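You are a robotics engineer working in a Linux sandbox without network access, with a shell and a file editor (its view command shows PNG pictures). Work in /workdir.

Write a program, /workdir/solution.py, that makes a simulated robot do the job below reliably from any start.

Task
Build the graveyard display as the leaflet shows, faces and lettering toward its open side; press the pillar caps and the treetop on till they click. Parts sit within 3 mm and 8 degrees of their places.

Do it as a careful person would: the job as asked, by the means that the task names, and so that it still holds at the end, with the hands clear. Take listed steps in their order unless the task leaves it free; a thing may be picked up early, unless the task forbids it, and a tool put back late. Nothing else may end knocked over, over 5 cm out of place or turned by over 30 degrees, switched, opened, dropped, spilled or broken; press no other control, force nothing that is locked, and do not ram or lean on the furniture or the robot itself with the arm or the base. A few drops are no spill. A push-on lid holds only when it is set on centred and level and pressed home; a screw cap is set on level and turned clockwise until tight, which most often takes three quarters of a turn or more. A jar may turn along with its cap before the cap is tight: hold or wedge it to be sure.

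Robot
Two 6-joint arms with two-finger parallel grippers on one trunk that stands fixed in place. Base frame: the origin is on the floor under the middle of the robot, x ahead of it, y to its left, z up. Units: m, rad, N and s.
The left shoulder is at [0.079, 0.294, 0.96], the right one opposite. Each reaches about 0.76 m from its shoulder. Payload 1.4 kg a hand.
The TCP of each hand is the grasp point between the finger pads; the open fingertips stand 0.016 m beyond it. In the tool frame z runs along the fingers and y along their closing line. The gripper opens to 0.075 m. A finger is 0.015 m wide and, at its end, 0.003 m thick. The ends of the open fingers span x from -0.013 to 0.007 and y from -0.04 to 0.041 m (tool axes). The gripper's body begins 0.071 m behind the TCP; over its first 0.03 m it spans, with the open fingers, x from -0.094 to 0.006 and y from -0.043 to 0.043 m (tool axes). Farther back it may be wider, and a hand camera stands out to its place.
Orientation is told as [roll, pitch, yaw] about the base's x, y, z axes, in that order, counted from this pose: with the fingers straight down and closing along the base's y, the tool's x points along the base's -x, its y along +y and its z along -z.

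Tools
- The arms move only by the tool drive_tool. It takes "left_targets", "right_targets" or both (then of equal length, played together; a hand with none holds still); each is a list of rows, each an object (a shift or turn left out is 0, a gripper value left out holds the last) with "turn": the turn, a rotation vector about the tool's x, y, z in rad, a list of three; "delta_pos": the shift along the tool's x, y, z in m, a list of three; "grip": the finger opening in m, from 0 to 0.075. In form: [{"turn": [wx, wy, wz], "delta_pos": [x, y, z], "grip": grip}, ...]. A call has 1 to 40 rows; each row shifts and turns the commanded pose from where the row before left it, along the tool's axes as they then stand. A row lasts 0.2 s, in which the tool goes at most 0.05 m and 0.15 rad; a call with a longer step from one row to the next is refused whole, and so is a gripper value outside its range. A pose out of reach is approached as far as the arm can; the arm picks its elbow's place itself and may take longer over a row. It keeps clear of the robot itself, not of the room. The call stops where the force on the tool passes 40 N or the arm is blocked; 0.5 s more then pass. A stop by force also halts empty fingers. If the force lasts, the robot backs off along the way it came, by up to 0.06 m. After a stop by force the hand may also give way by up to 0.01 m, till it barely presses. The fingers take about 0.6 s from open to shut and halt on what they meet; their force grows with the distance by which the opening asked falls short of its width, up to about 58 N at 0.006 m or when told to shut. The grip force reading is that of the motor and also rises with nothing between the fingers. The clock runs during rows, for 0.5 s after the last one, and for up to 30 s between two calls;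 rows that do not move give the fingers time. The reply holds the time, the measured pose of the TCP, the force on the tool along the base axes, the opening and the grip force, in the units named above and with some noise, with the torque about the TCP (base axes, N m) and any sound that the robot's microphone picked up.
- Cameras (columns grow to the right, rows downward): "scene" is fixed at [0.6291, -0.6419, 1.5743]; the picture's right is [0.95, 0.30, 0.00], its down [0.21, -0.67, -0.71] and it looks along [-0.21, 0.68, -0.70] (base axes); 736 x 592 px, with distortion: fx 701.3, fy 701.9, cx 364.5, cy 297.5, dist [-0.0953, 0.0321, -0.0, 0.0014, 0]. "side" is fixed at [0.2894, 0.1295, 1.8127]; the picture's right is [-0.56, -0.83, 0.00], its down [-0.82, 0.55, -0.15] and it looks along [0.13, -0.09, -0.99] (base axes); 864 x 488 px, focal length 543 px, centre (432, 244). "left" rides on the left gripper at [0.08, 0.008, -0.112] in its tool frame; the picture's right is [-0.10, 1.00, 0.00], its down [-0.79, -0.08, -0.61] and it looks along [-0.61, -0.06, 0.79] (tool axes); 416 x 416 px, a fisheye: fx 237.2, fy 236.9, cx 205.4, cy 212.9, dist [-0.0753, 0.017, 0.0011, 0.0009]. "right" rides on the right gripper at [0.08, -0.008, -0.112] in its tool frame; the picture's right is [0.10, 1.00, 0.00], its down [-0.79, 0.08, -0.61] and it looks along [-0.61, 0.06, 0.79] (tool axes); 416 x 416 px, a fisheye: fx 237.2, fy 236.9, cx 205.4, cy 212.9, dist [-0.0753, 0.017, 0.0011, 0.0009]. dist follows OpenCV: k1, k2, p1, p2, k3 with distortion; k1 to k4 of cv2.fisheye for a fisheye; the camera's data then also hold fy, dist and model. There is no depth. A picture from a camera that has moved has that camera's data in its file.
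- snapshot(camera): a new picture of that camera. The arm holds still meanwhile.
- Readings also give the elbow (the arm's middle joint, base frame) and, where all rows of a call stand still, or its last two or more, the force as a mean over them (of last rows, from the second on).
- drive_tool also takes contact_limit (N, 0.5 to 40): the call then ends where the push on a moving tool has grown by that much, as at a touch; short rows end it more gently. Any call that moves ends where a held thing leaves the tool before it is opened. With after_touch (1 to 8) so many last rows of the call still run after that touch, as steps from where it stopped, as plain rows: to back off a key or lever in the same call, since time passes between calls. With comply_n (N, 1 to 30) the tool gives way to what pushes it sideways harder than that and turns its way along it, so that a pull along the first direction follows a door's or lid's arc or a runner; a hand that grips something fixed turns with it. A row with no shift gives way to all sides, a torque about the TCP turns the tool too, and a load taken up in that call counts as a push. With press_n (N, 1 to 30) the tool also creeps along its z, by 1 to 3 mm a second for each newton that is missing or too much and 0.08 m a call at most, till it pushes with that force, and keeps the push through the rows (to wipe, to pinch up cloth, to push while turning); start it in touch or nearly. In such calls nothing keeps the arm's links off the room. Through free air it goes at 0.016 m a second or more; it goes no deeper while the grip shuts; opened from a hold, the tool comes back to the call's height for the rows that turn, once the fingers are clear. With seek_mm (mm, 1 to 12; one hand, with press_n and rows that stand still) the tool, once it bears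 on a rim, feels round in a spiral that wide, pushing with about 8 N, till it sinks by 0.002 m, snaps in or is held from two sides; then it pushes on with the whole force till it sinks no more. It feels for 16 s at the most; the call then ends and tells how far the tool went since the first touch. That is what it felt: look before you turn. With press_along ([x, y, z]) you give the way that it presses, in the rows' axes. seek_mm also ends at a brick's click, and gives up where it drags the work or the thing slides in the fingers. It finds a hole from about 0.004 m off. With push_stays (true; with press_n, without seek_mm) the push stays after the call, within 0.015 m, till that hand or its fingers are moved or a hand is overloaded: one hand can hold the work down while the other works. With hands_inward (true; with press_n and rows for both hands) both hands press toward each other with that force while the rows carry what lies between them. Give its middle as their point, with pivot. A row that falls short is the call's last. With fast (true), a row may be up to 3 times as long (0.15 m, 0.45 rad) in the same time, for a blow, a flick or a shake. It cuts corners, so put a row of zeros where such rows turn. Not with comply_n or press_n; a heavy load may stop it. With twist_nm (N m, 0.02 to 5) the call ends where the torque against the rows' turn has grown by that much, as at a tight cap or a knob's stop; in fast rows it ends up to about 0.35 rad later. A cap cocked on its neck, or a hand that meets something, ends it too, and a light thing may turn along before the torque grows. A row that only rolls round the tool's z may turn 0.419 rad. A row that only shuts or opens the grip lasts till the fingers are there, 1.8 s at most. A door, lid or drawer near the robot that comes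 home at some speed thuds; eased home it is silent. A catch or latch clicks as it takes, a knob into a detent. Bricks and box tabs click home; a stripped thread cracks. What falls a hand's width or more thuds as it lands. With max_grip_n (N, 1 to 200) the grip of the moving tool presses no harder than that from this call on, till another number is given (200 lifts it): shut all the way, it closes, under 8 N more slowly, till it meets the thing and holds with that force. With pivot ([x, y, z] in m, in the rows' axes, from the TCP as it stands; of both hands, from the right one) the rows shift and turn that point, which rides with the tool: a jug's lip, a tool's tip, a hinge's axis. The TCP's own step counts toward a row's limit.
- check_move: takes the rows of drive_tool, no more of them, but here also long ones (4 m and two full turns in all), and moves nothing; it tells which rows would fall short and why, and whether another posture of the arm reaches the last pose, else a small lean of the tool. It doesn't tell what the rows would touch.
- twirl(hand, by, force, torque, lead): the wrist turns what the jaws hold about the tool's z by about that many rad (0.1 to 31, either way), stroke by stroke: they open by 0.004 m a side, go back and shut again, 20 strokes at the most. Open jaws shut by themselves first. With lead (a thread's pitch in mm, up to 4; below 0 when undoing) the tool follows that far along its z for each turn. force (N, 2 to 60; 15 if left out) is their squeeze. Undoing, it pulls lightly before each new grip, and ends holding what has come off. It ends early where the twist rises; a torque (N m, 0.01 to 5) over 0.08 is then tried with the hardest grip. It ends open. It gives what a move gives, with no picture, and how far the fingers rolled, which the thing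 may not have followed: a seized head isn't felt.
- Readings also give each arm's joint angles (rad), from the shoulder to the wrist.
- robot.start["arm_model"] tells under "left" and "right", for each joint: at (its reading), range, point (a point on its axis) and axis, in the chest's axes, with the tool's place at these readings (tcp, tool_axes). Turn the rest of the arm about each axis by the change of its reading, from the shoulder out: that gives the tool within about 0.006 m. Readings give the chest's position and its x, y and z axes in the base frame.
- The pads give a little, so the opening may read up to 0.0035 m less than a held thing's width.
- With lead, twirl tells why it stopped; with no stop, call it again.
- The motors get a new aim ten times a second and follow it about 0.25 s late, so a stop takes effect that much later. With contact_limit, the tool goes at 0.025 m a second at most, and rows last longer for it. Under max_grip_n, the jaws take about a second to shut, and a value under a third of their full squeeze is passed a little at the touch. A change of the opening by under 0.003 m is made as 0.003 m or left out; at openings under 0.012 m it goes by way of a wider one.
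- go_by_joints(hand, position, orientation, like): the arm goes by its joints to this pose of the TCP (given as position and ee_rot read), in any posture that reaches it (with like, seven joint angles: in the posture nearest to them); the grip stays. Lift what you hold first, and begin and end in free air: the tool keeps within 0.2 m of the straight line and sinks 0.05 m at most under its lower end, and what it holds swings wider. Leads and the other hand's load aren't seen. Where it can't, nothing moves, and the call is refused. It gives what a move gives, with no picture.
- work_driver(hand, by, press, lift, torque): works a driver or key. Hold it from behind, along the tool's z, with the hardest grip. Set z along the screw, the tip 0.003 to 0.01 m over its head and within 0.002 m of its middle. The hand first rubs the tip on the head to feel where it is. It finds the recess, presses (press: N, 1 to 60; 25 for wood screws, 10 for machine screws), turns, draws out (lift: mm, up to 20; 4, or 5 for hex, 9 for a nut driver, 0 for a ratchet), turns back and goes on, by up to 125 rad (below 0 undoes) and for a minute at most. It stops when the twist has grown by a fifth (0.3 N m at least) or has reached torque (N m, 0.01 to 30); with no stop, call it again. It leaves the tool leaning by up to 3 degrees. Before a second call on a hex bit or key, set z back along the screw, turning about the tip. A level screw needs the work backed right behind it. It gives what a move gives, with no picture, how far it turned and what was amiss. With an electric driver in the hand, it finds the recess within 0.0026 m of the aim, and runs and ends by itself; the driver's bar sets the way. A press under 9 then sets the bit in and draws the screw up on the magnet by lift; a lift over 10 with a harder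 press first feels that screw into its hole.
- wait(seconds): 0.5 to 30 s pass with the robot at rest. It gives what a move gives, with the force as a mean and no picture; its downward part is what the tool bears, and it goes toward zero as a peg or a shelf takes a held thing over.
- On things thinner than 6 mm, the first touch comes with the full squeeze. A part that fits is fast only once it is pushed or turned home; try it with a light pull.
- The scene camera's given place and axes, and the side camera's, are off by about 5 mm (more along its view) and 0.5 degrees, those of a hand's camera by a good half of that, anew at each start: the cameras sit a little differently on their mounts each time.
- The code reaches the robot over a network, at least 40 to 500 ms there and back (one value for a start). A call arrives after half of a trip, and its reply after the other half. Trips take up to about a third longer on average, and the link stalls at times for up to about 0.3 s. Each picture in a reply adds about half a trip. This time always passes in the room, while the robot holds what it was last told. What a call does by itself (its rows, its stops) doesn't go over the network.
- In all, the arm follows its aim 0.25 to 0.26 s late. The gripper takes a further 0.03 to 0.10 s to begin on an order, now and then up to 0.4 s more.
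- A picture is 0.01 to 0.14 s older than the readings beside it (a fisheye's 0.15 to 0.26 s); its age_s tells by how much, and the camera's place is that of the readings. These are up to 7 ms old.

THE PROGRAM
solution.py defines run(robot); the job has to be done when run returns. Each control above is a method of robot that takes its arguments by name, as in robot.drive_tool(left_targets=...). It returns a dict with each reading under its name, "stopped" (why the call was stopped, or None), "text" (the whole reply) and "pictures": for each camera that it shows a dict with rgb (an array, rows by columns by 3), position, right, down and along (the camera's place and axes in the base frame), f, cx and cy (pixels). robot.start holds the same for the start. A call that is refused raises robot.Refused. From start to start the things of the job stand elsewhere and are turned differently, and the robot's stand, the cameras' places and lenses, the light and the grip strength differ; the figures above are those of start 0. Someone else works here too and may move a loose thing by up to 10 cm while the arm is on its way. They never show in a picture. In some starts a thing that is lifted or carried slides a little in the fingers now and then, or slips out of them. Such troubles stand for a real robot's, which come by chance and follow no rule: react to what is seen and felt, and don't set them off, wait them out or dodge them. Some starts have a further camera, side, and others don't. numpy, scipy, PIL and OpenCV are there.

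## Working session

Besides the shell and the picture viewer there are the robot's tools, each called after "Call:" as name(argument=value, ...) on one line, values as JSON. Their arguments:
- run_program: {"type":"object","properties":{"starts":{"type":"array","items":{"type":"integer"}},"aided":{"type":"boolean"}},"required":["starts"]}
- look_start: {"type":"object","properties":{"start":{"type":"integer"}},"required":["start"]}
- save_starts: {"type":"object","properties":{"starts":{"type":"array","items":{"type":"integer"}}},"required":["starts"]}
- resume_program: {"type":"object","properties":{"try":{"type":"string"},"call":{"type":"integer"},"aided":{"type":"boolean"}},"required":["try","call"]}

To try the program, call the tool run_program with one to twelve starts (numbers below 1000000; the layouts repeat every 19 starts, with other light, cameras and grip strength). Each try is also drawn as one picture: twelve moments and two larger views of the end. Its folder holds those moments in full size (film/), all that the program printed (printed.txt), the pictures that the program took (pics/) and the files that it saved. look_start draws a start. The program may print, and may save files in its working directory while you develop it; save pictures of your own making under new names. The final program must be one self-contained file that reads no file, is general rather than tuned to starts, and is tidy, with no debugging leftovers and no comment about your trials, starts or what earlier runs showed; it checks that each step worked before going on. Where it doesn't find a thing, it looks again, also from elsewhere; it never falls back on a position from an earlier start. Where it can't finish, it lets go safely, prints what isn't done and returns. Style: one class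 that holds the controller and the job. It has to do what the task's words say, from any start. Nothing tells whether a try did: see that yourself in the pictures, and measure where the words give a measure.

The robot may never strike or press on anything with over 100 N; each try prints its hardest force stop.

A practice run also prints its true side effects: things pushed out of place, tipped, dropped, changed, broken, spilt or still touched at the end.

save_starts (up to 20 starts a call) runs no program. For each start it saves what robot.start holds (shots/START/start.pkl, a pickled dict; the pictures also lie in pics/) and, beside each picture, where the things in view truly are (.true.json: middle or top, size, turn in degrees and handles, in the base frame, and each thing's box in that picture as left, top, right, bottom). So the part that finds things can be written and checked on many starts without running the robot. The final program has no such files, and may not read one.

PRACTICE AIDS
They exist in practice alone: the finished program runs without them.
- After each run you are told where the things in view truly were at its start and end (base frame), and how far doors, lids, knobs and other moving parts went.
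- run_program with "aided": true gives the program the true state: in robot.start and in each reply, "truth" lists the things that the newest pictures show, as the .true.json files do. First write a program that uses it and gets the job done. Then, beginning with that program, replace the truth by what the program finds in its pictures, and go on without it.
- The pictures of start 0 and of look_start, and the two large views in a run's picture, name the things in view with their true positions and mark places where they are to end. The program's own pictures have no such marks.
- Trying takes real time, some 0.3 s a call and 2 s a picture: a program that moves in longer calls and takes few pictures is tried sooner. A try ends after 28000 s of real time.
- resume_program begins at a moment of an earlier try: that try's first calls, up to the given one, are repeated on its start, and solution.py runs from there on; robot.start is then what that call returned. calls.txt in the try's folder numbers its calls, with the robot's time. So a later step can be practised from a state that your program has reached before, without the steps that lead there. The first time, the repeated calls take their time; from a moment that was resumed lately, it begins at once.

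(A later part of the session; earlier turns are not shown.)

```bash
cd /workdir && grep -n "ghost\|FACED\|faced" runs/064_start254/printed.txt | cut -c1-170; echo; sed -n '/def inspect/,/^    def [a-z_]*(.*$/p' src/f_find.py | head -5; cat src/f_find.py
```

```text
45:37 FOUND ghost [449.6 21.6 740.0] up [0.0 0.0 1.0] yaw 42 [4966.1 6016.4 5604.4] 
276:336 FACED headstone 112.47
324:404   ghost q0.10 s3.0 b0.84 
325:404   signs ghost 115 0.57 -0.34
326:404   ghost q0.07 s2.2 b0.86 
327:404 FACED ghost 128.58
328:404 PLAN t876 cpu74 ghost [449.2 21.0] right cost 0.9 to ghost tilts 10 10 w22 z20 lean False
329:406   ghost q0.05 s1.0 b0.88 
333:413   ghost q0.12 s1.8 b1.00  held [3.3 0.0 29.1]
335:416   ghost q0.25 s1.6 b1.00  held [4.3 -0.0 29.4]
338:419   ghost q0.17 s1.0 b1.00  held [3.9 -0.1 29.3]
341:424   ghost q0.12 s0.9 b1.00  held [3.9 -0.1 29.4]
344:427   ghost q0.11 s1.1 b0.58 
345:427 PLACED ghost [0.2 0.0 0.1 -0.2 0.5 -0.1] True
382:468   opinion ghost q0.23 s2.0 b0.60 [0.6 nan nan -0.1 -0.4 -8.3]
392:470   opinion ghost q0.10 s0.4 b0.58 [0.3 0.2 nan -0.0 -0.0 0.4]
401:472   opinion ghost q0.18 s0.2 b0.37 [nan 0.0 0.2 -0.3 0.3 0.2]
411:475   opinion ghost q0.08 s0.6 b0.25 [0.2 nan nan 1.4 0.2 0.2]
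414:475 PLACED ghost [0.4 0.0 0.2 -0.2 0.5 0.1] True 4 4
600:678   opinion ghost q0.13 s1.0 b0.51 [nan 0.4 nan -1.0 1.0 3.1]
612:680   opinion ghost q0.13 s1.1 b0.03 [0.3 nan 0.4 -0.1 -0.8 4.3]
629:683   opinion ghost q0.26 s0.7 b0.46 [-0.1 nan -0.0 -0.9 -0.7 2.1]
645:685   opinion ghost q0.24 s0.8 b0.39 [nan 0.1 0.6 1.1 -0.3 1.9]
659:685 PLACED ghost [0.4 0.2 0.4 -0.3 0.2 2.2] True 4 4
706:716   opinion ghost q0.24 s0.6 b0.46 [-0.1 -0.2 nan -0.5 -0.3 2.3]
723:718   opinion ghost q0.08 s0.3 b0.42 [nan -0.1 nan -0.3 0.0 0.3]
741:720   opinion ghost q0.31 s1.2 b0.29 [nan nan 0.6 0.6 0.2 4.8]
755:722   opinion ghost q0.14 s2.1 b0.49 [nan -0.1 nan -0.2 -1.1 -8.7]
770:722 PLACED ghost [0.4 0.1 0.7 -0.5 0.2 2.5] True 4 4
914:870   opinion ghost q0.26 s1.2 b0.53 [0.1 nan -0.4 0.1 -0.1 5.0]
935:872   opinion ghost q0.17 s0.6 b0.65 [0.4 -0.4 nan -0.1 -0.2 0.3]
954:874   opinion ghost q0.20 s0.7 b0.57 [0.3 -0.6 nan -0.6 0.1 -0.2]
972:876   opinion ghost q0.13 s0.8 b0.28 [nan 0.1 -0.5 1.4 0.9 -1.0]
995:876 PLACED ghost [0.6 -0.1 0.3 -0.5 0.2 2.5] True 4 4

    def inspect(self, thing):
        """Look at a thing from several sides, turning its model's face to where it most likely is, until that is plain."""
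        middle = apply(self.where(thing), thing.shape.middle)
        options = np.arange(0, len(FACE_SPINS), 1 if thing.kind.name == "ghost" else len(FACE_SPINS) // 2)
        need = 0.4 + np.maximum(-SIDES @ self.where(thing)[:3, 1], 0)[None]
    # ------------------------------------------------------------ finding things

    def survey(self):
        """Find the bench and everything on it, and learn the arms' flaws on the way."""
        for arm in self.arms:
            self.park(arm)
        views, need = [], None
        for arm in self.arms:
            views.append(self.overview(arm))
            self.find_leaflet(views)
            cells = self.ground(0.02)
            need = np.ones(len(cells))[:, None] * np.ones(len(SIDES)) if need is None else need
            views += islice(self.views_of(cells, need, [arm]), 7)
            self.find_leaflet(views)
            self.park(arm)
        for latest in (views, views[len(views) // 2:]):
            for thing, share in self.discover(latest, False):
                if thing.parent is None and share < 0.6:
                    self.lose(thing)
        if any(thing.lost for thing in self.parts):
            self.discover(views, True)
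        self.surveyed = True

    def overview(self, arm):
        """A view from high up in which the plinth and the bench are recognised."""
        for number, (bearing, tilt) in enumerate(((-40, 25), (-25, 35), (-55, 25), (-35, 10))):
            place = arm_root(arm.side)[:3, 3] + rot_z(arm.side * bearing * DEG) @ (0.32, 0, 0.02)
            self.travel(arm, pose(place, hand_turn(arm.side * (bearing + 15) * DEG, tilt * DEG)), WIDE, 3)
            view = self.snapshot(arm)
            if number == 0:
                self.study_hand(view)
            if self.watch_plinth(view) and (not self.rack.lost or self.find_bench(view)):
                return self.observe(view, False)
        raise RuntimeError("the plinth and the bench are not in sight")

    def overlooks_plinth(self, view):
        """Whether a view should show enough of the plinth to track it."""
        expect(view, self.scene(view, self.parts + [self.plinth]))
        return self.in_sight(view, self.plinth) > 1500 and view.pose[2, 3] > TABLE + LOW_VIEW

    def watch_plinth(self, view):
        """Track the plinth in a view or, if that is from high enough, look for it anew. Tells whether the view shows it."""
        if not self.plinth.lost:
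            if not self.overlooks_plinth(view):
                return False
            self.loosen(self.plinth, (0.1, 0.1, 0, 0, 0, 0.05))
            if self.track(view, self.plinth, (5, 5, 0, 0, 0, 3)):
                return True
        if view.pose[2, 3] < TABLE + HIGH_VIEW:
            return False
        dots, self.plinth.lost = self.plinth.kind.dots, True
        expect(view, self.scene(view, self.parts))
        grid = np.array([pose((x, y, TABLE)) for x in np.arange(0.24, 0.84, 0.03) for y in np.arange(-0.45, 0.5, 0.03)])
        starts = best_of([view], dots, grid, 1) @ FACE_SPINS[:18:6]
        place = best_of([view], dots, climb([view], dots, starts, sliding(25, 15), self.chance, 30), 1)
        place = best_of([view], dots, climb([view], dots, place @ FACE_SPINS[::18], tumbling(4, 2), self.chance, 40), 1)[0]
        gain, covered, _ = support([view], dots, place[None])[:, 0]
        if gain < 0.35 * covered or covered < 2500:
            return False
        self.reset(self.plinth, None, pose((*place[:2, 3], TABLE), rot_z(yaw_of(place))), (25, 25, 0, 0, 0, 4))
        self.plinth.lost = not self.track(view, self.plinth, (5, 5, 0, 0, 0, 3))
        return not self.plinth.lost

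    def find_bench(self, view):
        """Find the table with its rack and stand, on which the plinth lies."""
        expect(view, self.scene(view))
        view.explained[:] = 0.5
        middle = self.where(self.plinth)[:3, 3]
        grid = np.array([pose(middle, rot_z(yaw * DEG)) @ pose((-x, -y, 0)) for yaw in range(-170, 0, 10)
                         for x in np.arange(0, 0.45, 0.03) for y in np.arange(-0.16, 0.06, 0.03)])
        places = climb([view], LANDMARKS, best_of([view], LANDMARKS, grid, 6), sliding(15, 4), self.chance, 24)
        place = best_of([view], LANDMARKS, places, 1)
        gain, covered, _ = support([view], LANDMARKS, place)[:, 0]
        self.note("bench", place[0, :3, 3] * 1e3, yaw_of(place[0]) / DEG, gain, covered)
        if gain < 0.1 * covered:
            return False
        self.reset(self.rack, None, place[0], (5, 5, 0, 0, 0, 1.5))
        self.reset(self.stand, None, place[0] @ STAND_ON_BENCH, (6, 6, 0, 0, 0, 2))
        return True

    def find_leaflet(self, views):
        self.recall(views, [self.leaflet])
        starts = self.where(self.rack) @ np.array([pose((x, 0.095, 0)) for x in (0.14, 0.22)])
        places = climb(views, LEAFLET_FOOT, starts, sliding(20, 2), self.chance, 20, 10)
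        self.reset(self.leaflet, None, best_of(views, LEAFLET_FOOT, places, 1)[0], (3, 3, 0, 0, 0, 1))

    def recall(self, views, without=()):
        """Bring earlier views up to date with what is known now."""
        for view in views:
            view.pose = self.where(self.rack) @ view.from_rack
            expect(view, self.scene(view, without))

    def observe(self, view, with_plinth=True):
        """Learn from a view what it tells of the known things."""
        if with_plinth:
            self.watch_plinth(view)
        for holder in (self.rack, self.stand):
            if not self.surveyed:
                self.adopt([view], self.seat_guesses([slot for slot in SLOTS if getattr(self, slot.base) is holder]))
            expect(view, self.scene(view, self.parts + [holder]))
            if self.in_sight(view, holder) > 1000:
                self.track(view, holder, (0, 0, 0, 0, 0, 0))
        self.notice_gaps(view)
        view.from_rack = self.relate(self.rack, view.arm.camera)[0]
        return view

    def ground(self, spacing):
        """A grid of points just above the table, the plinth, the rack and the stand."""
        grid = np.stack(np.meshgrid(np.arange(-0.122, 0.56, spacing), np.arange(-0.245, 0.245, spacing), [0], indexing="ij"), -1)
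        points = apply(self.where(self.rack), grid.reshape(-1, 3))
        for holder in (self.plinth, self.rack, self.stand):
            body, local = holder.shape.solids[0].corners, apply(inverse(self.where(holder)), points)
            points[np.all(np.abs(local[:, :2]) < body.max(0)[:2], 1) & (not holder.lost), 2] = TABLE + body[:, 2].max()
        return points + Z * GROUND_RISE

    def views_of(self, points, need, arms, near=0.22):
        """Yield views, each from where a camera sees most of the points from the sides that are still needed."""
        while True:
            options = [self.vantage(arm, points, need, near) for arm in arms]
            best = max(options, key=lambda option: option.worth * (1 if option.arm.parked else 1.3))
            if best.worth <= 0:
                return
            arm = best.arm
            need *= (1 - 0.85 * best.sights) * (1 - 0.4 * best.sights.max(1, keepdims=True))
            self.park(self.other(arm))
            self.travel(arm, best.tool, None if arm.held else WIDE, 3)
            yield self.observe(self.snapshot(arm))

    def vantage(self, arm, points, need, near):
        """The best of many random poses for an arm's camera."""
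        count, chance = 1500, self.chance
        aims = points[chance.choice(len(points), count, p=need.sum(1) / need.sum())]
        bearings = np.arctan2(*(aims - arm.root.place[:3, 3]).T[1::-1]) + chance.normal(0, 0.9, count)
        angles = np.c_[bearings, -chance.uniform(-0.3, 0.9, count), chance.normal(0, 0.25, count)]
        tools = np.tile(np.eye(4), (count, 1, 1))
        tools[:, :3, :3] = Rotation.from_euler("ZYX", angles).as_matrix() @ DOWNWARD
        rays = np.c_[chance.uniform(-0.5, 0.5, count), chance.uniform(-0.6, -0.1, count), np.ones(count)]
        rays *= (near * chance.uniform(0.7, 1.4, count) / np.linalg.norm(rays, axis=1))[:, None]
        tools[:, :3, 3] = aims - np.einsum("nij,nj->ni", tools[:, :3, :3], apply(arm.camera.place, rays))
        postures, strain = self.strain(arm, tools)
        lowest = TABLE + (0.095 if any(thing.lost for thing in self.things) else 0.04) + 0.05 * bool(arm.held)
        kept = np.flatnonzero((strain < 1.2) & (tools[:, 2, 3] > lowest))[:150]
        if len(kept):
            kept = kept[self.room_for(arm, postures[kept], WIDE, self.obstacles([arm.held]), False, horizon=0.03) > 0.022]
        if not len(kept):
            return Record(arm=arm, worth=0)
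        blank, heights = self.blank_view(arm, np.eye(4), WIDE), self.heights([arm.held])
        blank.nearness = np.where(blank.usable, draw(arm.lens, [blank.hand], (0, 0, arm.lens.width, arm.lens.height), False)[0][0], 1e3).ravel()
        best = Record(arm=arm, worth=0)
        for tool in tools[kept]:
            camera = tool @ arm.camera.place
            _, distances, clear = glimpse(blank, apply(inverse(camera), points).T)
            ways = (camera[:3, 3] - points) / distances[:, None]
            marks = points[:, None] + ways[:, None] * np.minimum(SIGHT_STEPS, distances[:, None])[..., None]
            clear &= np.all(heights[height_cells(marks)] < marks[..., 2], 1)
            sights = np.maximum(ways @ SIDES.T, 0) ** 3 * (clear * np.minimum(near / distances, 1) ** 2)[:, None]
            if np.sum(sights * need) > best.worth:
                best = Record(arm=arm, worth=np.sum(sights * need), tool=tool, sights=sights)
        return best

    def heights(self, without):
        """A map of how high the known things stand."""
        heights = np.zeros((HEIGHT_CELLS, HEIGHT_CELLS))
        for thing in self.things:
            if not thing.lost and thing not in without:
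                points = apply(self.where(thing), thing.kind.points)
                np.maximum.at(heights, height_cells(points), points[:, 2])
        return heights

    def odd_sites(self, views, thorough):
        """Points of the ground over which the views show something that is not known: the middles of such spots, or all."""
        ground, totals = self.ground(0.003), 0
        points = np.vstack([ground, ground + Z * 0.025]) if thorough else ground
        for view in views:
            panels = [Record(shape=thing.kind.bulk, place=inverse(view.pose) @ self.where(thing))
                      for thing in self.parts if thing.kind.name == "fence" and not thing.lost]
            barred = maximum_filter(draw(view.lens, panels, (0, 0, view.lens.width, view.lens.height), False)[1][0], 5).ravel()
            pixels, distances, clear = glimpse(view, apply(inverse(view.pose), points).T)
            vague = (barred[pixels] > 0) | (view.explained[pixels] == 0.75)
            weights = clear / np.maximum(distances, 0.2) ** 3
            totals = totals + weights * np.where(vague, [[0], [0.15]], [1 - view.explained[pixels], np.ones(len(points))])
        odd = (totals[0] > (0.6 if thorough else 0.8) * (totals[1] + 3)).reshape(1 + thorough, GROUND_COLUMNS, -1).any(0)
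        odd = blurred(odd.astype(np.float32), 2.0)
        if not thorough:
            return thinned(ground[((odd == maximum_filter(odd, 5)) & (odd > 0.45)).ravel()], 0.008) - Z * GROUND_RISE
        ground, odd = ground.reshape(*odd.shape, 3)[::2, ::2].reshape(-1, 3), maximum_filter(odd, 5)[::2, ::2].ravel()
        return ground[[k for k in np.argsort(-odd)[:250] if odd[k] > 0.4]] - Z * GROUND_RISE

    def missing(self, kind):
        return [thing for thing in self.parts if thing.kind is kind and thing.lost]

    def seat_guesses(self, seats):
        """Guesses that lost parts stand in those of the seats that are free."""
        guesses = []
        for seat in seats:
            base, kind = getattr(self, seat.base), seat.kind
            if self.missing(kind) and not base.lost and not self.occupant(seat) and all(name in self.seated for name in seat.on):
                spins = FACE_SPINS[::3] if kind.name in ("doll", "treetop") else FACE_SPINS[:1]
                guesses += [Record(kind=kind, place=self.seat_pose(seat) @ spin, weight=1.15, base=base,
                                   spreads=(0.4, 0.4, 1, 1.5, 1.5, 8 if len(spins) > 1 else 1)) for spin in spins]
        return guesses

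    def occupant(self, seat):
        """The part that stands in or just over a seat, if any."""
        middle = apply(self.where(getattr(self, seat.base)), seat.place[:3, 3])
        for thing in self.parts:
            place = self.where(thing)
            if (thing.kind is seat.kind and not thing.lost and thing.parent not in self.arms
                    and norm((place[:3, 3] - middle) * [1, 1, 0.4]) < 0.008 and lean_of(place) < 30 * DEG):
                return thing
        return None

    def site_guesses(self, views, kind, sites, ups):
        """Guesses that a part of this kind rests at one of the sites with one of these sides up (None for any)."""
        guesses, wanted = [], 4 + 3 * len(self.missing(kind))
        holders = self.obstacles([thing for thing in self.parts if thing not in self.seated.values()])
        paper = [make_obstacle(self.leaflet.shape, self.where(self.leaflet), 0.012 if kind.name == "ghost" else -0.005)]
        for up in ups:
            upright = up is kind.rests[0]
            if up is None:
                turns = Rotation.random(150, random_state=self.chance).as_matrix()
            else:
                turns = [rot_z(yaw * DEG) @ turn(least_turn(up, Z)) for yaw in np.arange(0, 360 / (kind.turns if upright else 1), 22.5)]
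            places = np.array([pose(site) for site in sites])[:, None] @ np.array([resting(kind.shape, r, 0, 0, 0) for r in turns])
            gains, covered, _ = support(views, kind.dots, places.reshape(-1, 4, 4)).reshape(3, len(sites), -1)
            scores = np.maximum(gains, 0) ** 2 / (covered + 1)
            chosen = [k for k in np.argsort(-scores.max(1))[:wanted] if scores[k].max() > 0]
            if chosen:
                size = max(4, 0.2 * kind.shape.radius / MM)
                starts = places[chosen, scores[chosen].argmax(1)]
                ends = (climb(views, kind.dots, starts, tumbling(size, 14), self.chance, 40, 14) if up is None
                        else climb(views, kind.dots, starts, sliding(size, 12), self.chance))
                spreads = (3, 3, 3, 10, 10, 10) if up is None else (2, 2, 0.1, 0.1, 0.1, 6) if upright else (2, 2, 1, 6, 6, 6)
                ends = ends[(clearance(carried(ends, kind.shape.middle[None]), np.zeros(1), holders) > -2 * MM)
                            & (clearance(carried(ends, kind.points), np.zeros(len(kind.points)), paper) > 0)]
                guesses += [Record(kind=kind, place=place, weight=0.7 if up is None else 1 if up is kind.usual else 0.8, base=None,
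                                   spreads=spreads) for place in ends]
        return guesses

    def discover(self, views, thorough, any_way=False):
        """Give the lost parts the poses that account best for what the known scene leaves unexplained.

        A quick search thinks only of parts that rest as they usually do."""
        self.recall(views)
        if not self.surveyed:
            self.adopt(views, self.seat_guesses(SLOTS))
        sites, guesses = self.odd_sites(views, thorough), self.seat_guesses(SEATS + SLOTS * self.surveyed)
        for kind in KINDS.values():
            if self.missing(kind) and len(sites):
                guesses += self.site_guesses(views, kind, sites, kind.rests + [None] * any_way if thorough else [kind.usual])
        found = self.adopt(views, guesses)
        if found and thorough and any(thing.lost for thing in self.parts):
            found += self.discover(views, thorough, any_way)
        return found

    def adopt(self, views, guesses):
        """Accept the guesses that hold up, the best first. Gives the parts found, and how plainly each shows."""
        accepted = []
        for guess in guesses:
            guess.rated, guess.score = -1, np.inf
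        while guesses:
            guess = guesses.pop(int(np.argmax([guess.score for guess in guesses])))
            kind, middle = guess.kind, apply(guess.place, guess.kind.shape.middle)
            if not self.missing(kind) or sum(other is kind and norm(middle - point) < 0.008 for other, point in self.mirages) > 1:
                continue
            if guess.rated < len(accepted):
                tables = [support([view], kind.dots, JITTERS @ guess.place) for view in views]
                guess.totals = sum(table[:, table[0].argmax()] for table in tables)
                guess.rated, guess.score = len(accepted), guess.weight * guess.totals[0]
                gain, covered, alike = guess.totals
                stocked = guess.base in (self.rack, self.stand) and not self.surveyed
                needed = 150 - min(covered, 130) if stocked else kind.vivid * max(120, 0.2 * covered)
                guesses += [guess] * bool(gain > needed and alike > 0.45 * covered)
                continue
            if guess.base is None:
                guess.place = best_turned(views, kind, guess.place, self.chance)
            thing = min(self.missing(kind), key=lambda thing: norm(self.where(thing)[:3, 3] - middle))
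            self.reset(thing, guess.base, inverse(self.where(guess.base)) @ guess.place, guess.spreads)
            thing.faced = not kind.face
            self.note("found", thing, guess.totals)
            accepted.append((thing, guess.totals[0] / guess.totals[1] / kind.vivid))
            for view in views:
                expect(view, [Record(shape=kind.shape, place=inverse(view.pose) @ guess.place)], False)
                self.read_face(view, thing)
        return accepted

    def search(self, thing):
        """Look for a lost thing: first near where it was, then, and after failures with it, all over the bench."""
        thing.searches += 1
        cells, effort = self.ground(0.02), min(thing.searches + thing.failures // 3, 4)
        distances = np.linalg.norm(cells[:, :2] - self.where(thing)[:2, 3], axis=1)
        need = np.exp(-0.5 * (distances / (0.06 * effort ** 1.5)) ** 2)[:, None] * np.ones(len(SIDES)) + 1e-4
        views = []
        for view in islice(self.views_of(cells, need, self.arms), 1 + 2 * effort):
            views.append(view)
            if not thing.lost:
                break
        if not self.plinth.lost:
            self.discover(views, True, thing.searches > 1)

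    def read_face(self, view, thing):
        """Gather what a view tells of where a thing's face is."""
        if not thing.faced:
            thing.signs += np.max([face_evidence(view, thing.kind, shifted(self.where(thing), Z * rise) @ FACE_SPINS)
                                   for rise in (-2 * MM, 0, 2 * MM)], 0)

    def inspect(self, thing):
        """Look at a thing from several sides, turning its model's face to where it most likely is, until that is plain."""
        middle = apply(self.where(thing), thing.shape.middle)
        options = np.arange(0, len(FACE_SPINS), 1 if thing.kind.name == "ghost" else len(FACE_SPINS) // 2)
        need = 0.4 + np.maximum(-SIDES @ self.where(thing)[:3, 1], 0)[None]
        for view in islice(self.views_of((middle + Z * 0.02)[None], need, self.arms, 0.17), 4):
            if self.screened(view, thing):
                continue
            self.find_again(view, thing, (6, 6, 0.3, 0.5, 0.5, 10))
            expect(view, self.scene(view))
            self.read_face(view, thing)
            best = options[blurred(np.tile(thing.signs, 3)[None], 1.0)[0, len(FACE_SPINS) + options].argmax()]
            thing.place, thing.signs = thing.place @ FACE_SPINS[best], np.roll(thing.signs, -best)
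            rivals = thing.signs[options[np.abs(wrap(options, len(FACE_SPINS))) > 9]]
            self.note("signs", thing.kind.name, best * 5, thing.signs[0], rivals.max())
            if thing.signs[0] > rivals.max() + 0.35 and (len(options) == 2 or thing.signs[0] > 0.3):
                self.loosen(thing, (0.3, 0.3, 0, 0, 0, 6))
                thing.faced = self.track(view, thing, (2, 2, 0.3, 0.5, 0.5, 10))
                self.note("faced", thing.kind.name, yaw_of(self.where(thing)) / DEG)
                return

    def find_again(self, view, thing, slack):
        """Track a thing that the view must show, unless something is in the way."""
        if thing.lost or not (self.screened(view, thing) or self.track(view, thing, slack)):
            self.mirages.append((thing.kind, apply(self.where(thing), thing.shape.middle)))
            self.lose(thing)
            raise RuntimeError(f"the {thing.kind.name} is not where it was")
```

```bash
cd /workdir && sed -n '/^def ghost_shape/,/^def /p' src/b_things.py; sed -n '/^def face_evidence/,/^def /p' src/c_vision2.py; grep -n "FACE_SPINS =" src/*.py; for r in runs/0{45,47,54,58,64}_*; do grep -h "signs ghost" $r/printed.txt | awk -v r=$r '{s=s" | "$4" "$5" "$6} END{print substr(r,6), s}'; done | column -c 200
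```

```text
def ghost_shape():
    sheet = solid(lathe([(11.8, 0), (9.7, 27), (8.8, 33), (6.5, 37), (3.5, 39)], sides=16), "white")
    eyes = [solid(egg((s * 3.85, -8.3, 28.9), (1.7, 1.2, 2.2), 6), "ink") for s in (-1, 1)]
    return model([sheet, solid(egg((0, -9.5, 21.9), (1.8, 1.2, 2.5), 6), "ink")] + eyes)


def doll_shape():
def face_evidence(view, kind, places):
    """For each pose of a thing: how much the view speaks for the marks of its face being where that pose has them."""
    evidence = np.zeros(len(places))
    seen = np.moveaxis((inverse(view.pose) @ places)[:, :3], 1, 0)
    for marks, plain, normal, contrast in kind.face:
        points = seen[..., :3] @ (np.r_[marks, plain].T * MM) + seen[..., 3:]
        pixels, distances, clear = glimpse(view, points)
        light = view.traits[pixels, 0].astype(float)
        darker = np.median(light[:, len(marks):], 1) - light[:, :len(marks)].mean(1)
        facing = -np.sum(points[..., 0] * (seen[..., :3] @ normal), 0) / distances[:, 0]
        weight = clear.all(1) * np.clip(2 * facing - 0.4, 0, 1) * np.minimum(0.22 / distances[:, 0], 1) ** 2
        evidence += weight * np.clip(darker / contrast - 0.5, -0.5, 1) / len(kind.face)
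    return evidence


src/c_vision2.py:156:FACE_SPINS = np.array([pose(rotation=rot_z(spin)) for spin in np.arange(0, 360, 5) * DEG])bash: column: command not found
```

```bash
cd /workdir && grep -v "opinion\|^$" runs/064_start292/printed.txt | awk '$1>=614 && $1<=790' | grep -v "True [0-9] [0-9]\|hover\|  plinth q\|  lag\|  rack q\|  stand q" | cut -c1-140 | head -130
```

```text
614   fence q0.25 s2.8 b0.54 
614 PLACED back fence [-0.0 0.1 -0.0 2.2 -0.5 -1.4] True
614 PLAN t1343 cpu99 left fence [492.6 142.5] right cost 5.7 to left fence tilts 25 10 w4 z39 lean True
617   fence q0.45 s3.6 b0.50 
619   landed [0.3 -1.1 -0.2 -0.0 -0.1 0.1] [-2.0 -2.7 0.9]
620   soft 5.30 30.00 2.21
620   grip 5.3 of 4.0, 30.0 N
621   pull 2.50 5.10 29.70 [0.0 0.0 1.2 0.0 0.0 -0.0]
622   pull 3.20 5.10 29.50 [0.2 0.1 1.4 0.1 -0.1 0.0]
623   pull 3.90 5.10 29.00 [0.2 0.2 2.5 0.1 -0.0 -0.0]
624   pull 4.60 4.80 28.70 [0.4 -0.1 2.9 0.1 0.0 -0.0]
625   pull 5.30 4.80 28.10 [0.4 -0.3 3.5 -0.2 0.2 -0.1]
626   pull 6.00 4.60 27.80 [0.3 -0.4 3.4 -0.2 0.2 -0.1]
627   pull 6.70 4.60 26.90 [0.2 -0.6 3.5 -0.2 0.2 -0.1]
628   ! stopped in row 5 (right hand): the arm was blocked; the commanded pose is now the measured one ['stopped in row 5 (right hand): the 
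628   pull 7.40 4.40 23.90 [-1.3 -2.6 3.4 -0.8 0.6 -0.1]
629   ! stopped in row 5 (right hand): the arm was blocked; the commanded pose is now the measured one ['stopped in row 5 (right hand): the 
629   pull 8.10 4.20 20.20 [-1.9 -3.3 3.2 -0.8 0.4 -0.1]
630   pull 8.80 3.50 15.00 [29.6 31.0 62.0 8.0 -8.3 0.3]
633   swing 0 0 0.00
633   fence q0.16 s0.5 b1.00  held [5.6 0.0 51.5]
635   swing 0 0 0.00
635   fence q0.28 s0.5 b1.00  held [5.3 0.1 51.8]
635   pillar q0.13 s0.6 b0.24 
635   pillar q0.30 s1.4 b0.47 
638   swing 0 0 0.00
638   fence q0.22 s0.9 b1.00  held [5.1 0.1 51.8]
638   pillar q0.15 s0.8 b0.23 
638   pillar q0.48 s3.2 b0.10 
644   try [0.5 -0.1 -5.5] aside [0.0 0.0] F 0.1
648   swing 0 0 0.00
648   fence q0.22 s1.6 b1.00  held [5.3 0.1 51.7]
650   swing 0 0 0.00
650   fence q0.23 s1.5 b1.00  held [5.3 0.1 51.7]
650   down [-0.5 -0.2 7.3] aside [0.0 0.0] F 4.0
653   fence q0.24 s2.2 b0.40 
653 PLACED left fence [1.6 -0.6 0.1 -1.2 2.4 -1.3] True
653 PLAN t1430 cpu109 right fence [519.7 169.3] left cost 6.2 to slot 1 tilts 10 10 w4 z39 lean False
656   fence q0.52 s2.1 b0.56 
658   landed [1.7 5.2 -4.5 0.1 0.3 0.2] [-2.8 0.7 0.0]
659 TROUBLE the fingers do not get to the fence
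660 PLAN t1450 cpu110 right fence [527.0 168.0] left cost 6.4 to slot 1 tilts 10 10 w4 z39 lean False
662   fence q0.37 s1.8 b0.35 
664   landed [2.9 4.9 -4.5 0.3 0.0 0.4] [-3.5 0.9 1.0]
665 TROUBLE the fingers do not get to the fence
672 FOUND fence [519.8 169.4 744.0] up [0.0 0.0 1.0] yaw -45 [2881.5 7175.8 5779.2] 
672 PLAN t1476 cpu112 right fence [519.8 169.4] left cost 6.3 to slot 1 tilts 20 20 w4 z39 lean False
674   fence q0.65 s4.1 b0.44 
676   landed [-1.3 -0.3 -0.4 0.1 0.0 0.1] [-3.2 0.2 0.9]
677   grip 3.1 of 4.0, 49.4 N
679   swing 0 0 0.00
679   fence q0.36 s1.3 b1.00  held [12.8 -0.0 46.7]
681   swing 0 0 0.00
681   fence q0.34 s1.0 b1.00  held [12.7 0.4 46.9]
684   swing -4 0 25.96
684   fence q0.37 s3.2 b1.00  held [12.9 0.5 46.8]
687   try [1.3 -1.3 -3.4] aside [0.0 0.0] F 0.6
689   swing 0 0 0.00
689   fence q0.33 s4.4 b1.00  held [13.1 0.7 46.6]
689   down [2.3 -2.3 -0.4] aside [0.0 0.0] F 3.93
692   fence q0.34 s2.9 b0.45 
692 PLACED slot 1 [-150.1 168.2 0.0 0.5 -0.0 -4.8] True
692 PLAN t1516 cpu119 right fence [465.9 115.5] right cost 3.5 to right fence tilts 25 20 w4 z39 lean True
695   fence q0.39 s1.4 b0.23 
697   landed [-1.4 -1.1 -0.7 -0.3 0.0 0.1] [-3.4 -2.8 -0.2]
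698   grip 3.5 of 4.0, 50.2 N
699   pull 2.50 3.50 50.10 [0.2 0.0 1.0 0.2 -0.2 -0.0]
700   pull 3.20 3.30 50.30 [0.6 -0.3 2.1 0.0 -0.0 -0.0]
701   pull 3.90 3.30 49.60 [0.8 -0.8 1.7 0.0 -0.1 0.0]
702   pull 4.60 3.30 50.50 [0.8 -0.7 2.6 -0.0 -0.0 0.1]
703   pull 5.30 3.30 49.80 [0.3 -0.9 2.6 -0.0 -0.0 0.2]
704   pull 6.00 3.10 50.30 [12.8 11.8 24.9 3.3 -3.4 0.3]
707   swing 0 0 0.00
707   fence q0.32 s5.3 b1.00  held [13.4 0.0 47.1]
707 PLAN t1549 cpu121 right fence [469.2 117.1] right cost 1.0 to right fence tilts 23 24 w4 z46 lean False
709   swing -12 -12 93.38
709   fence q0.41 s3.0 b1.00  held [8.6 0.0 54.3]
709   pillar q0.11 s0.9 b0.51 
709   pillar q0.18 s1.3 b0.63 
712   swing 4 0 15.51
712   fence q0.33 s1.3 b1.00  held [8.6 0.1 54.5]
712   pillar q0.11 s0.4 b0.43 
712   pillar q0.21 s2.1 b0.39 
715   try [-0.4 0.5 -7.2] aside [0.0 0.0] F 0.1
717   swing 0 0 0.00
717   fence q0.32 s1.5 b1.00  held [8.4 0.1 54.5]
719   swing 0 0 0.00
719   fence q0.32 s2.5 b1.00  held [8.1 0.1 54.5]
719   down [2.8 1.5 32.3] aside [0.0 0.0] F 7.62
724   try [-0.7 -1.1 -5.7] aside [0.0 -0.2] F 3.4
726   swing 0 0 0.00
726   fence q0.36 s1.0 b1.00  held [7.8 0.1 54.5]
726   down [-0.6 -1.4 38.9] aside [0.0 -0.2] F 7.56
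731   try [-0.8 -0.9 -8.7] aside [0.8 0.5] F -0.6
733   swing 4 0 5.16
733   fence q0.36 s1.8 b1.00  held [8.0 0.1 54.4]
733   down [3.5 1.2 33.3] aside [0.8 0.5] F 4.73
738   try [-0.1 1.8 -7.1] aside [1.0 0.8] F 1.1
740   swing 4 0 25.42
740   fence q0.34 s1.5 b1.00  held [8.2 0.1 54.4]
742   swing 4 0 19.52
742   fence q0.33 s1.4 b1.00  held [8.0 0.1 54.6]
742   down [2.3 1.7 31.6] aside [1.0 0.8] F 7.27
746   try [0.3 -0.1 -5.6] aside [1.2 0.8] F 4.7
748   swing 4 0 33.00
748   fence q0.36 s1.0 b1.00  held [7.9 0.1 54.8]
748   down [1.4 0.4 36.2] aside [1.2 0.8] F 6.71
753   swing 8 8 53.87
753   fence q0.32 s1.6 b1.00  held [12.9 0.1 54.2]
753   pillar q0.11 s0.7 b0.51 
753   pillar q0.24 s2.3 b0.46 
756   try [1.9 1.3 -7.2] aside [0.0 0.0] F -0.2
761   swing -4 0 13.80
761   fence q0.29 s1.2 b1.00  held [12.9 0.2 54.2]
761   down [2.2 1.8 3.0] aside [0.0 0.0] F 2.51
764   fence q0.26 s1.5 b0.54 
764 PLACED right fence [0.3 -0.3 -0.1 -1.2 -1.5 -0.3] True
773 PLAN t1695 cpu148 back left cap [333.7 98.3] left cost 2.9 to back left cap tilts 0 0 w23 z7 lean False
775   cap q0.04 s1.5 b0.91 
777   landed [-0.6 1.0 0.3 0.2 0.4 0.1] [0.4 -0.4 0.5]
778   grip 21.6 of 23.4, 50.1 N
780   cap q0.21 s0.8 b1.00  held [-1.1 0.0 16.7]
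783   cap q0.29 s1.2 b1.00  held [-1.3 0.1 16.8]
783   pillar q0.18 s1.9 b0.55 
786   cap q0.30 s1.1 b1.00  held [-1.5 -0.0 16.8]
786   pillar q0.16 s1.6 b0.53 
789   try [0.5 -0.2 -4.0] aside [0.0 0.0] F 0.2
790   press 6 [-0.5 0.6 -1.2] [-0.4 0.1 4.5] None 0
```

```bash
cd /workdir && ls && wc -l src/*
```

```text
pics
runs
shots
solution.py
src
start0
tmp
tools
     6 src/_head.txt
   105 src/a_geometry.py
   121 src/b_shapes.py
   232 src/b_things.py
   283 src/c_vision.py
   173 src/c_vision2.py
   115 src/d_arms.py
   201 src/d_grasps.py
   431 src/e_core.py
   334 src/f_find.py
   349 src/g_plan.py
   454 src/h_handle.py
   249 src/i_job.py
     4 src/z_run.py
  3057 total
```

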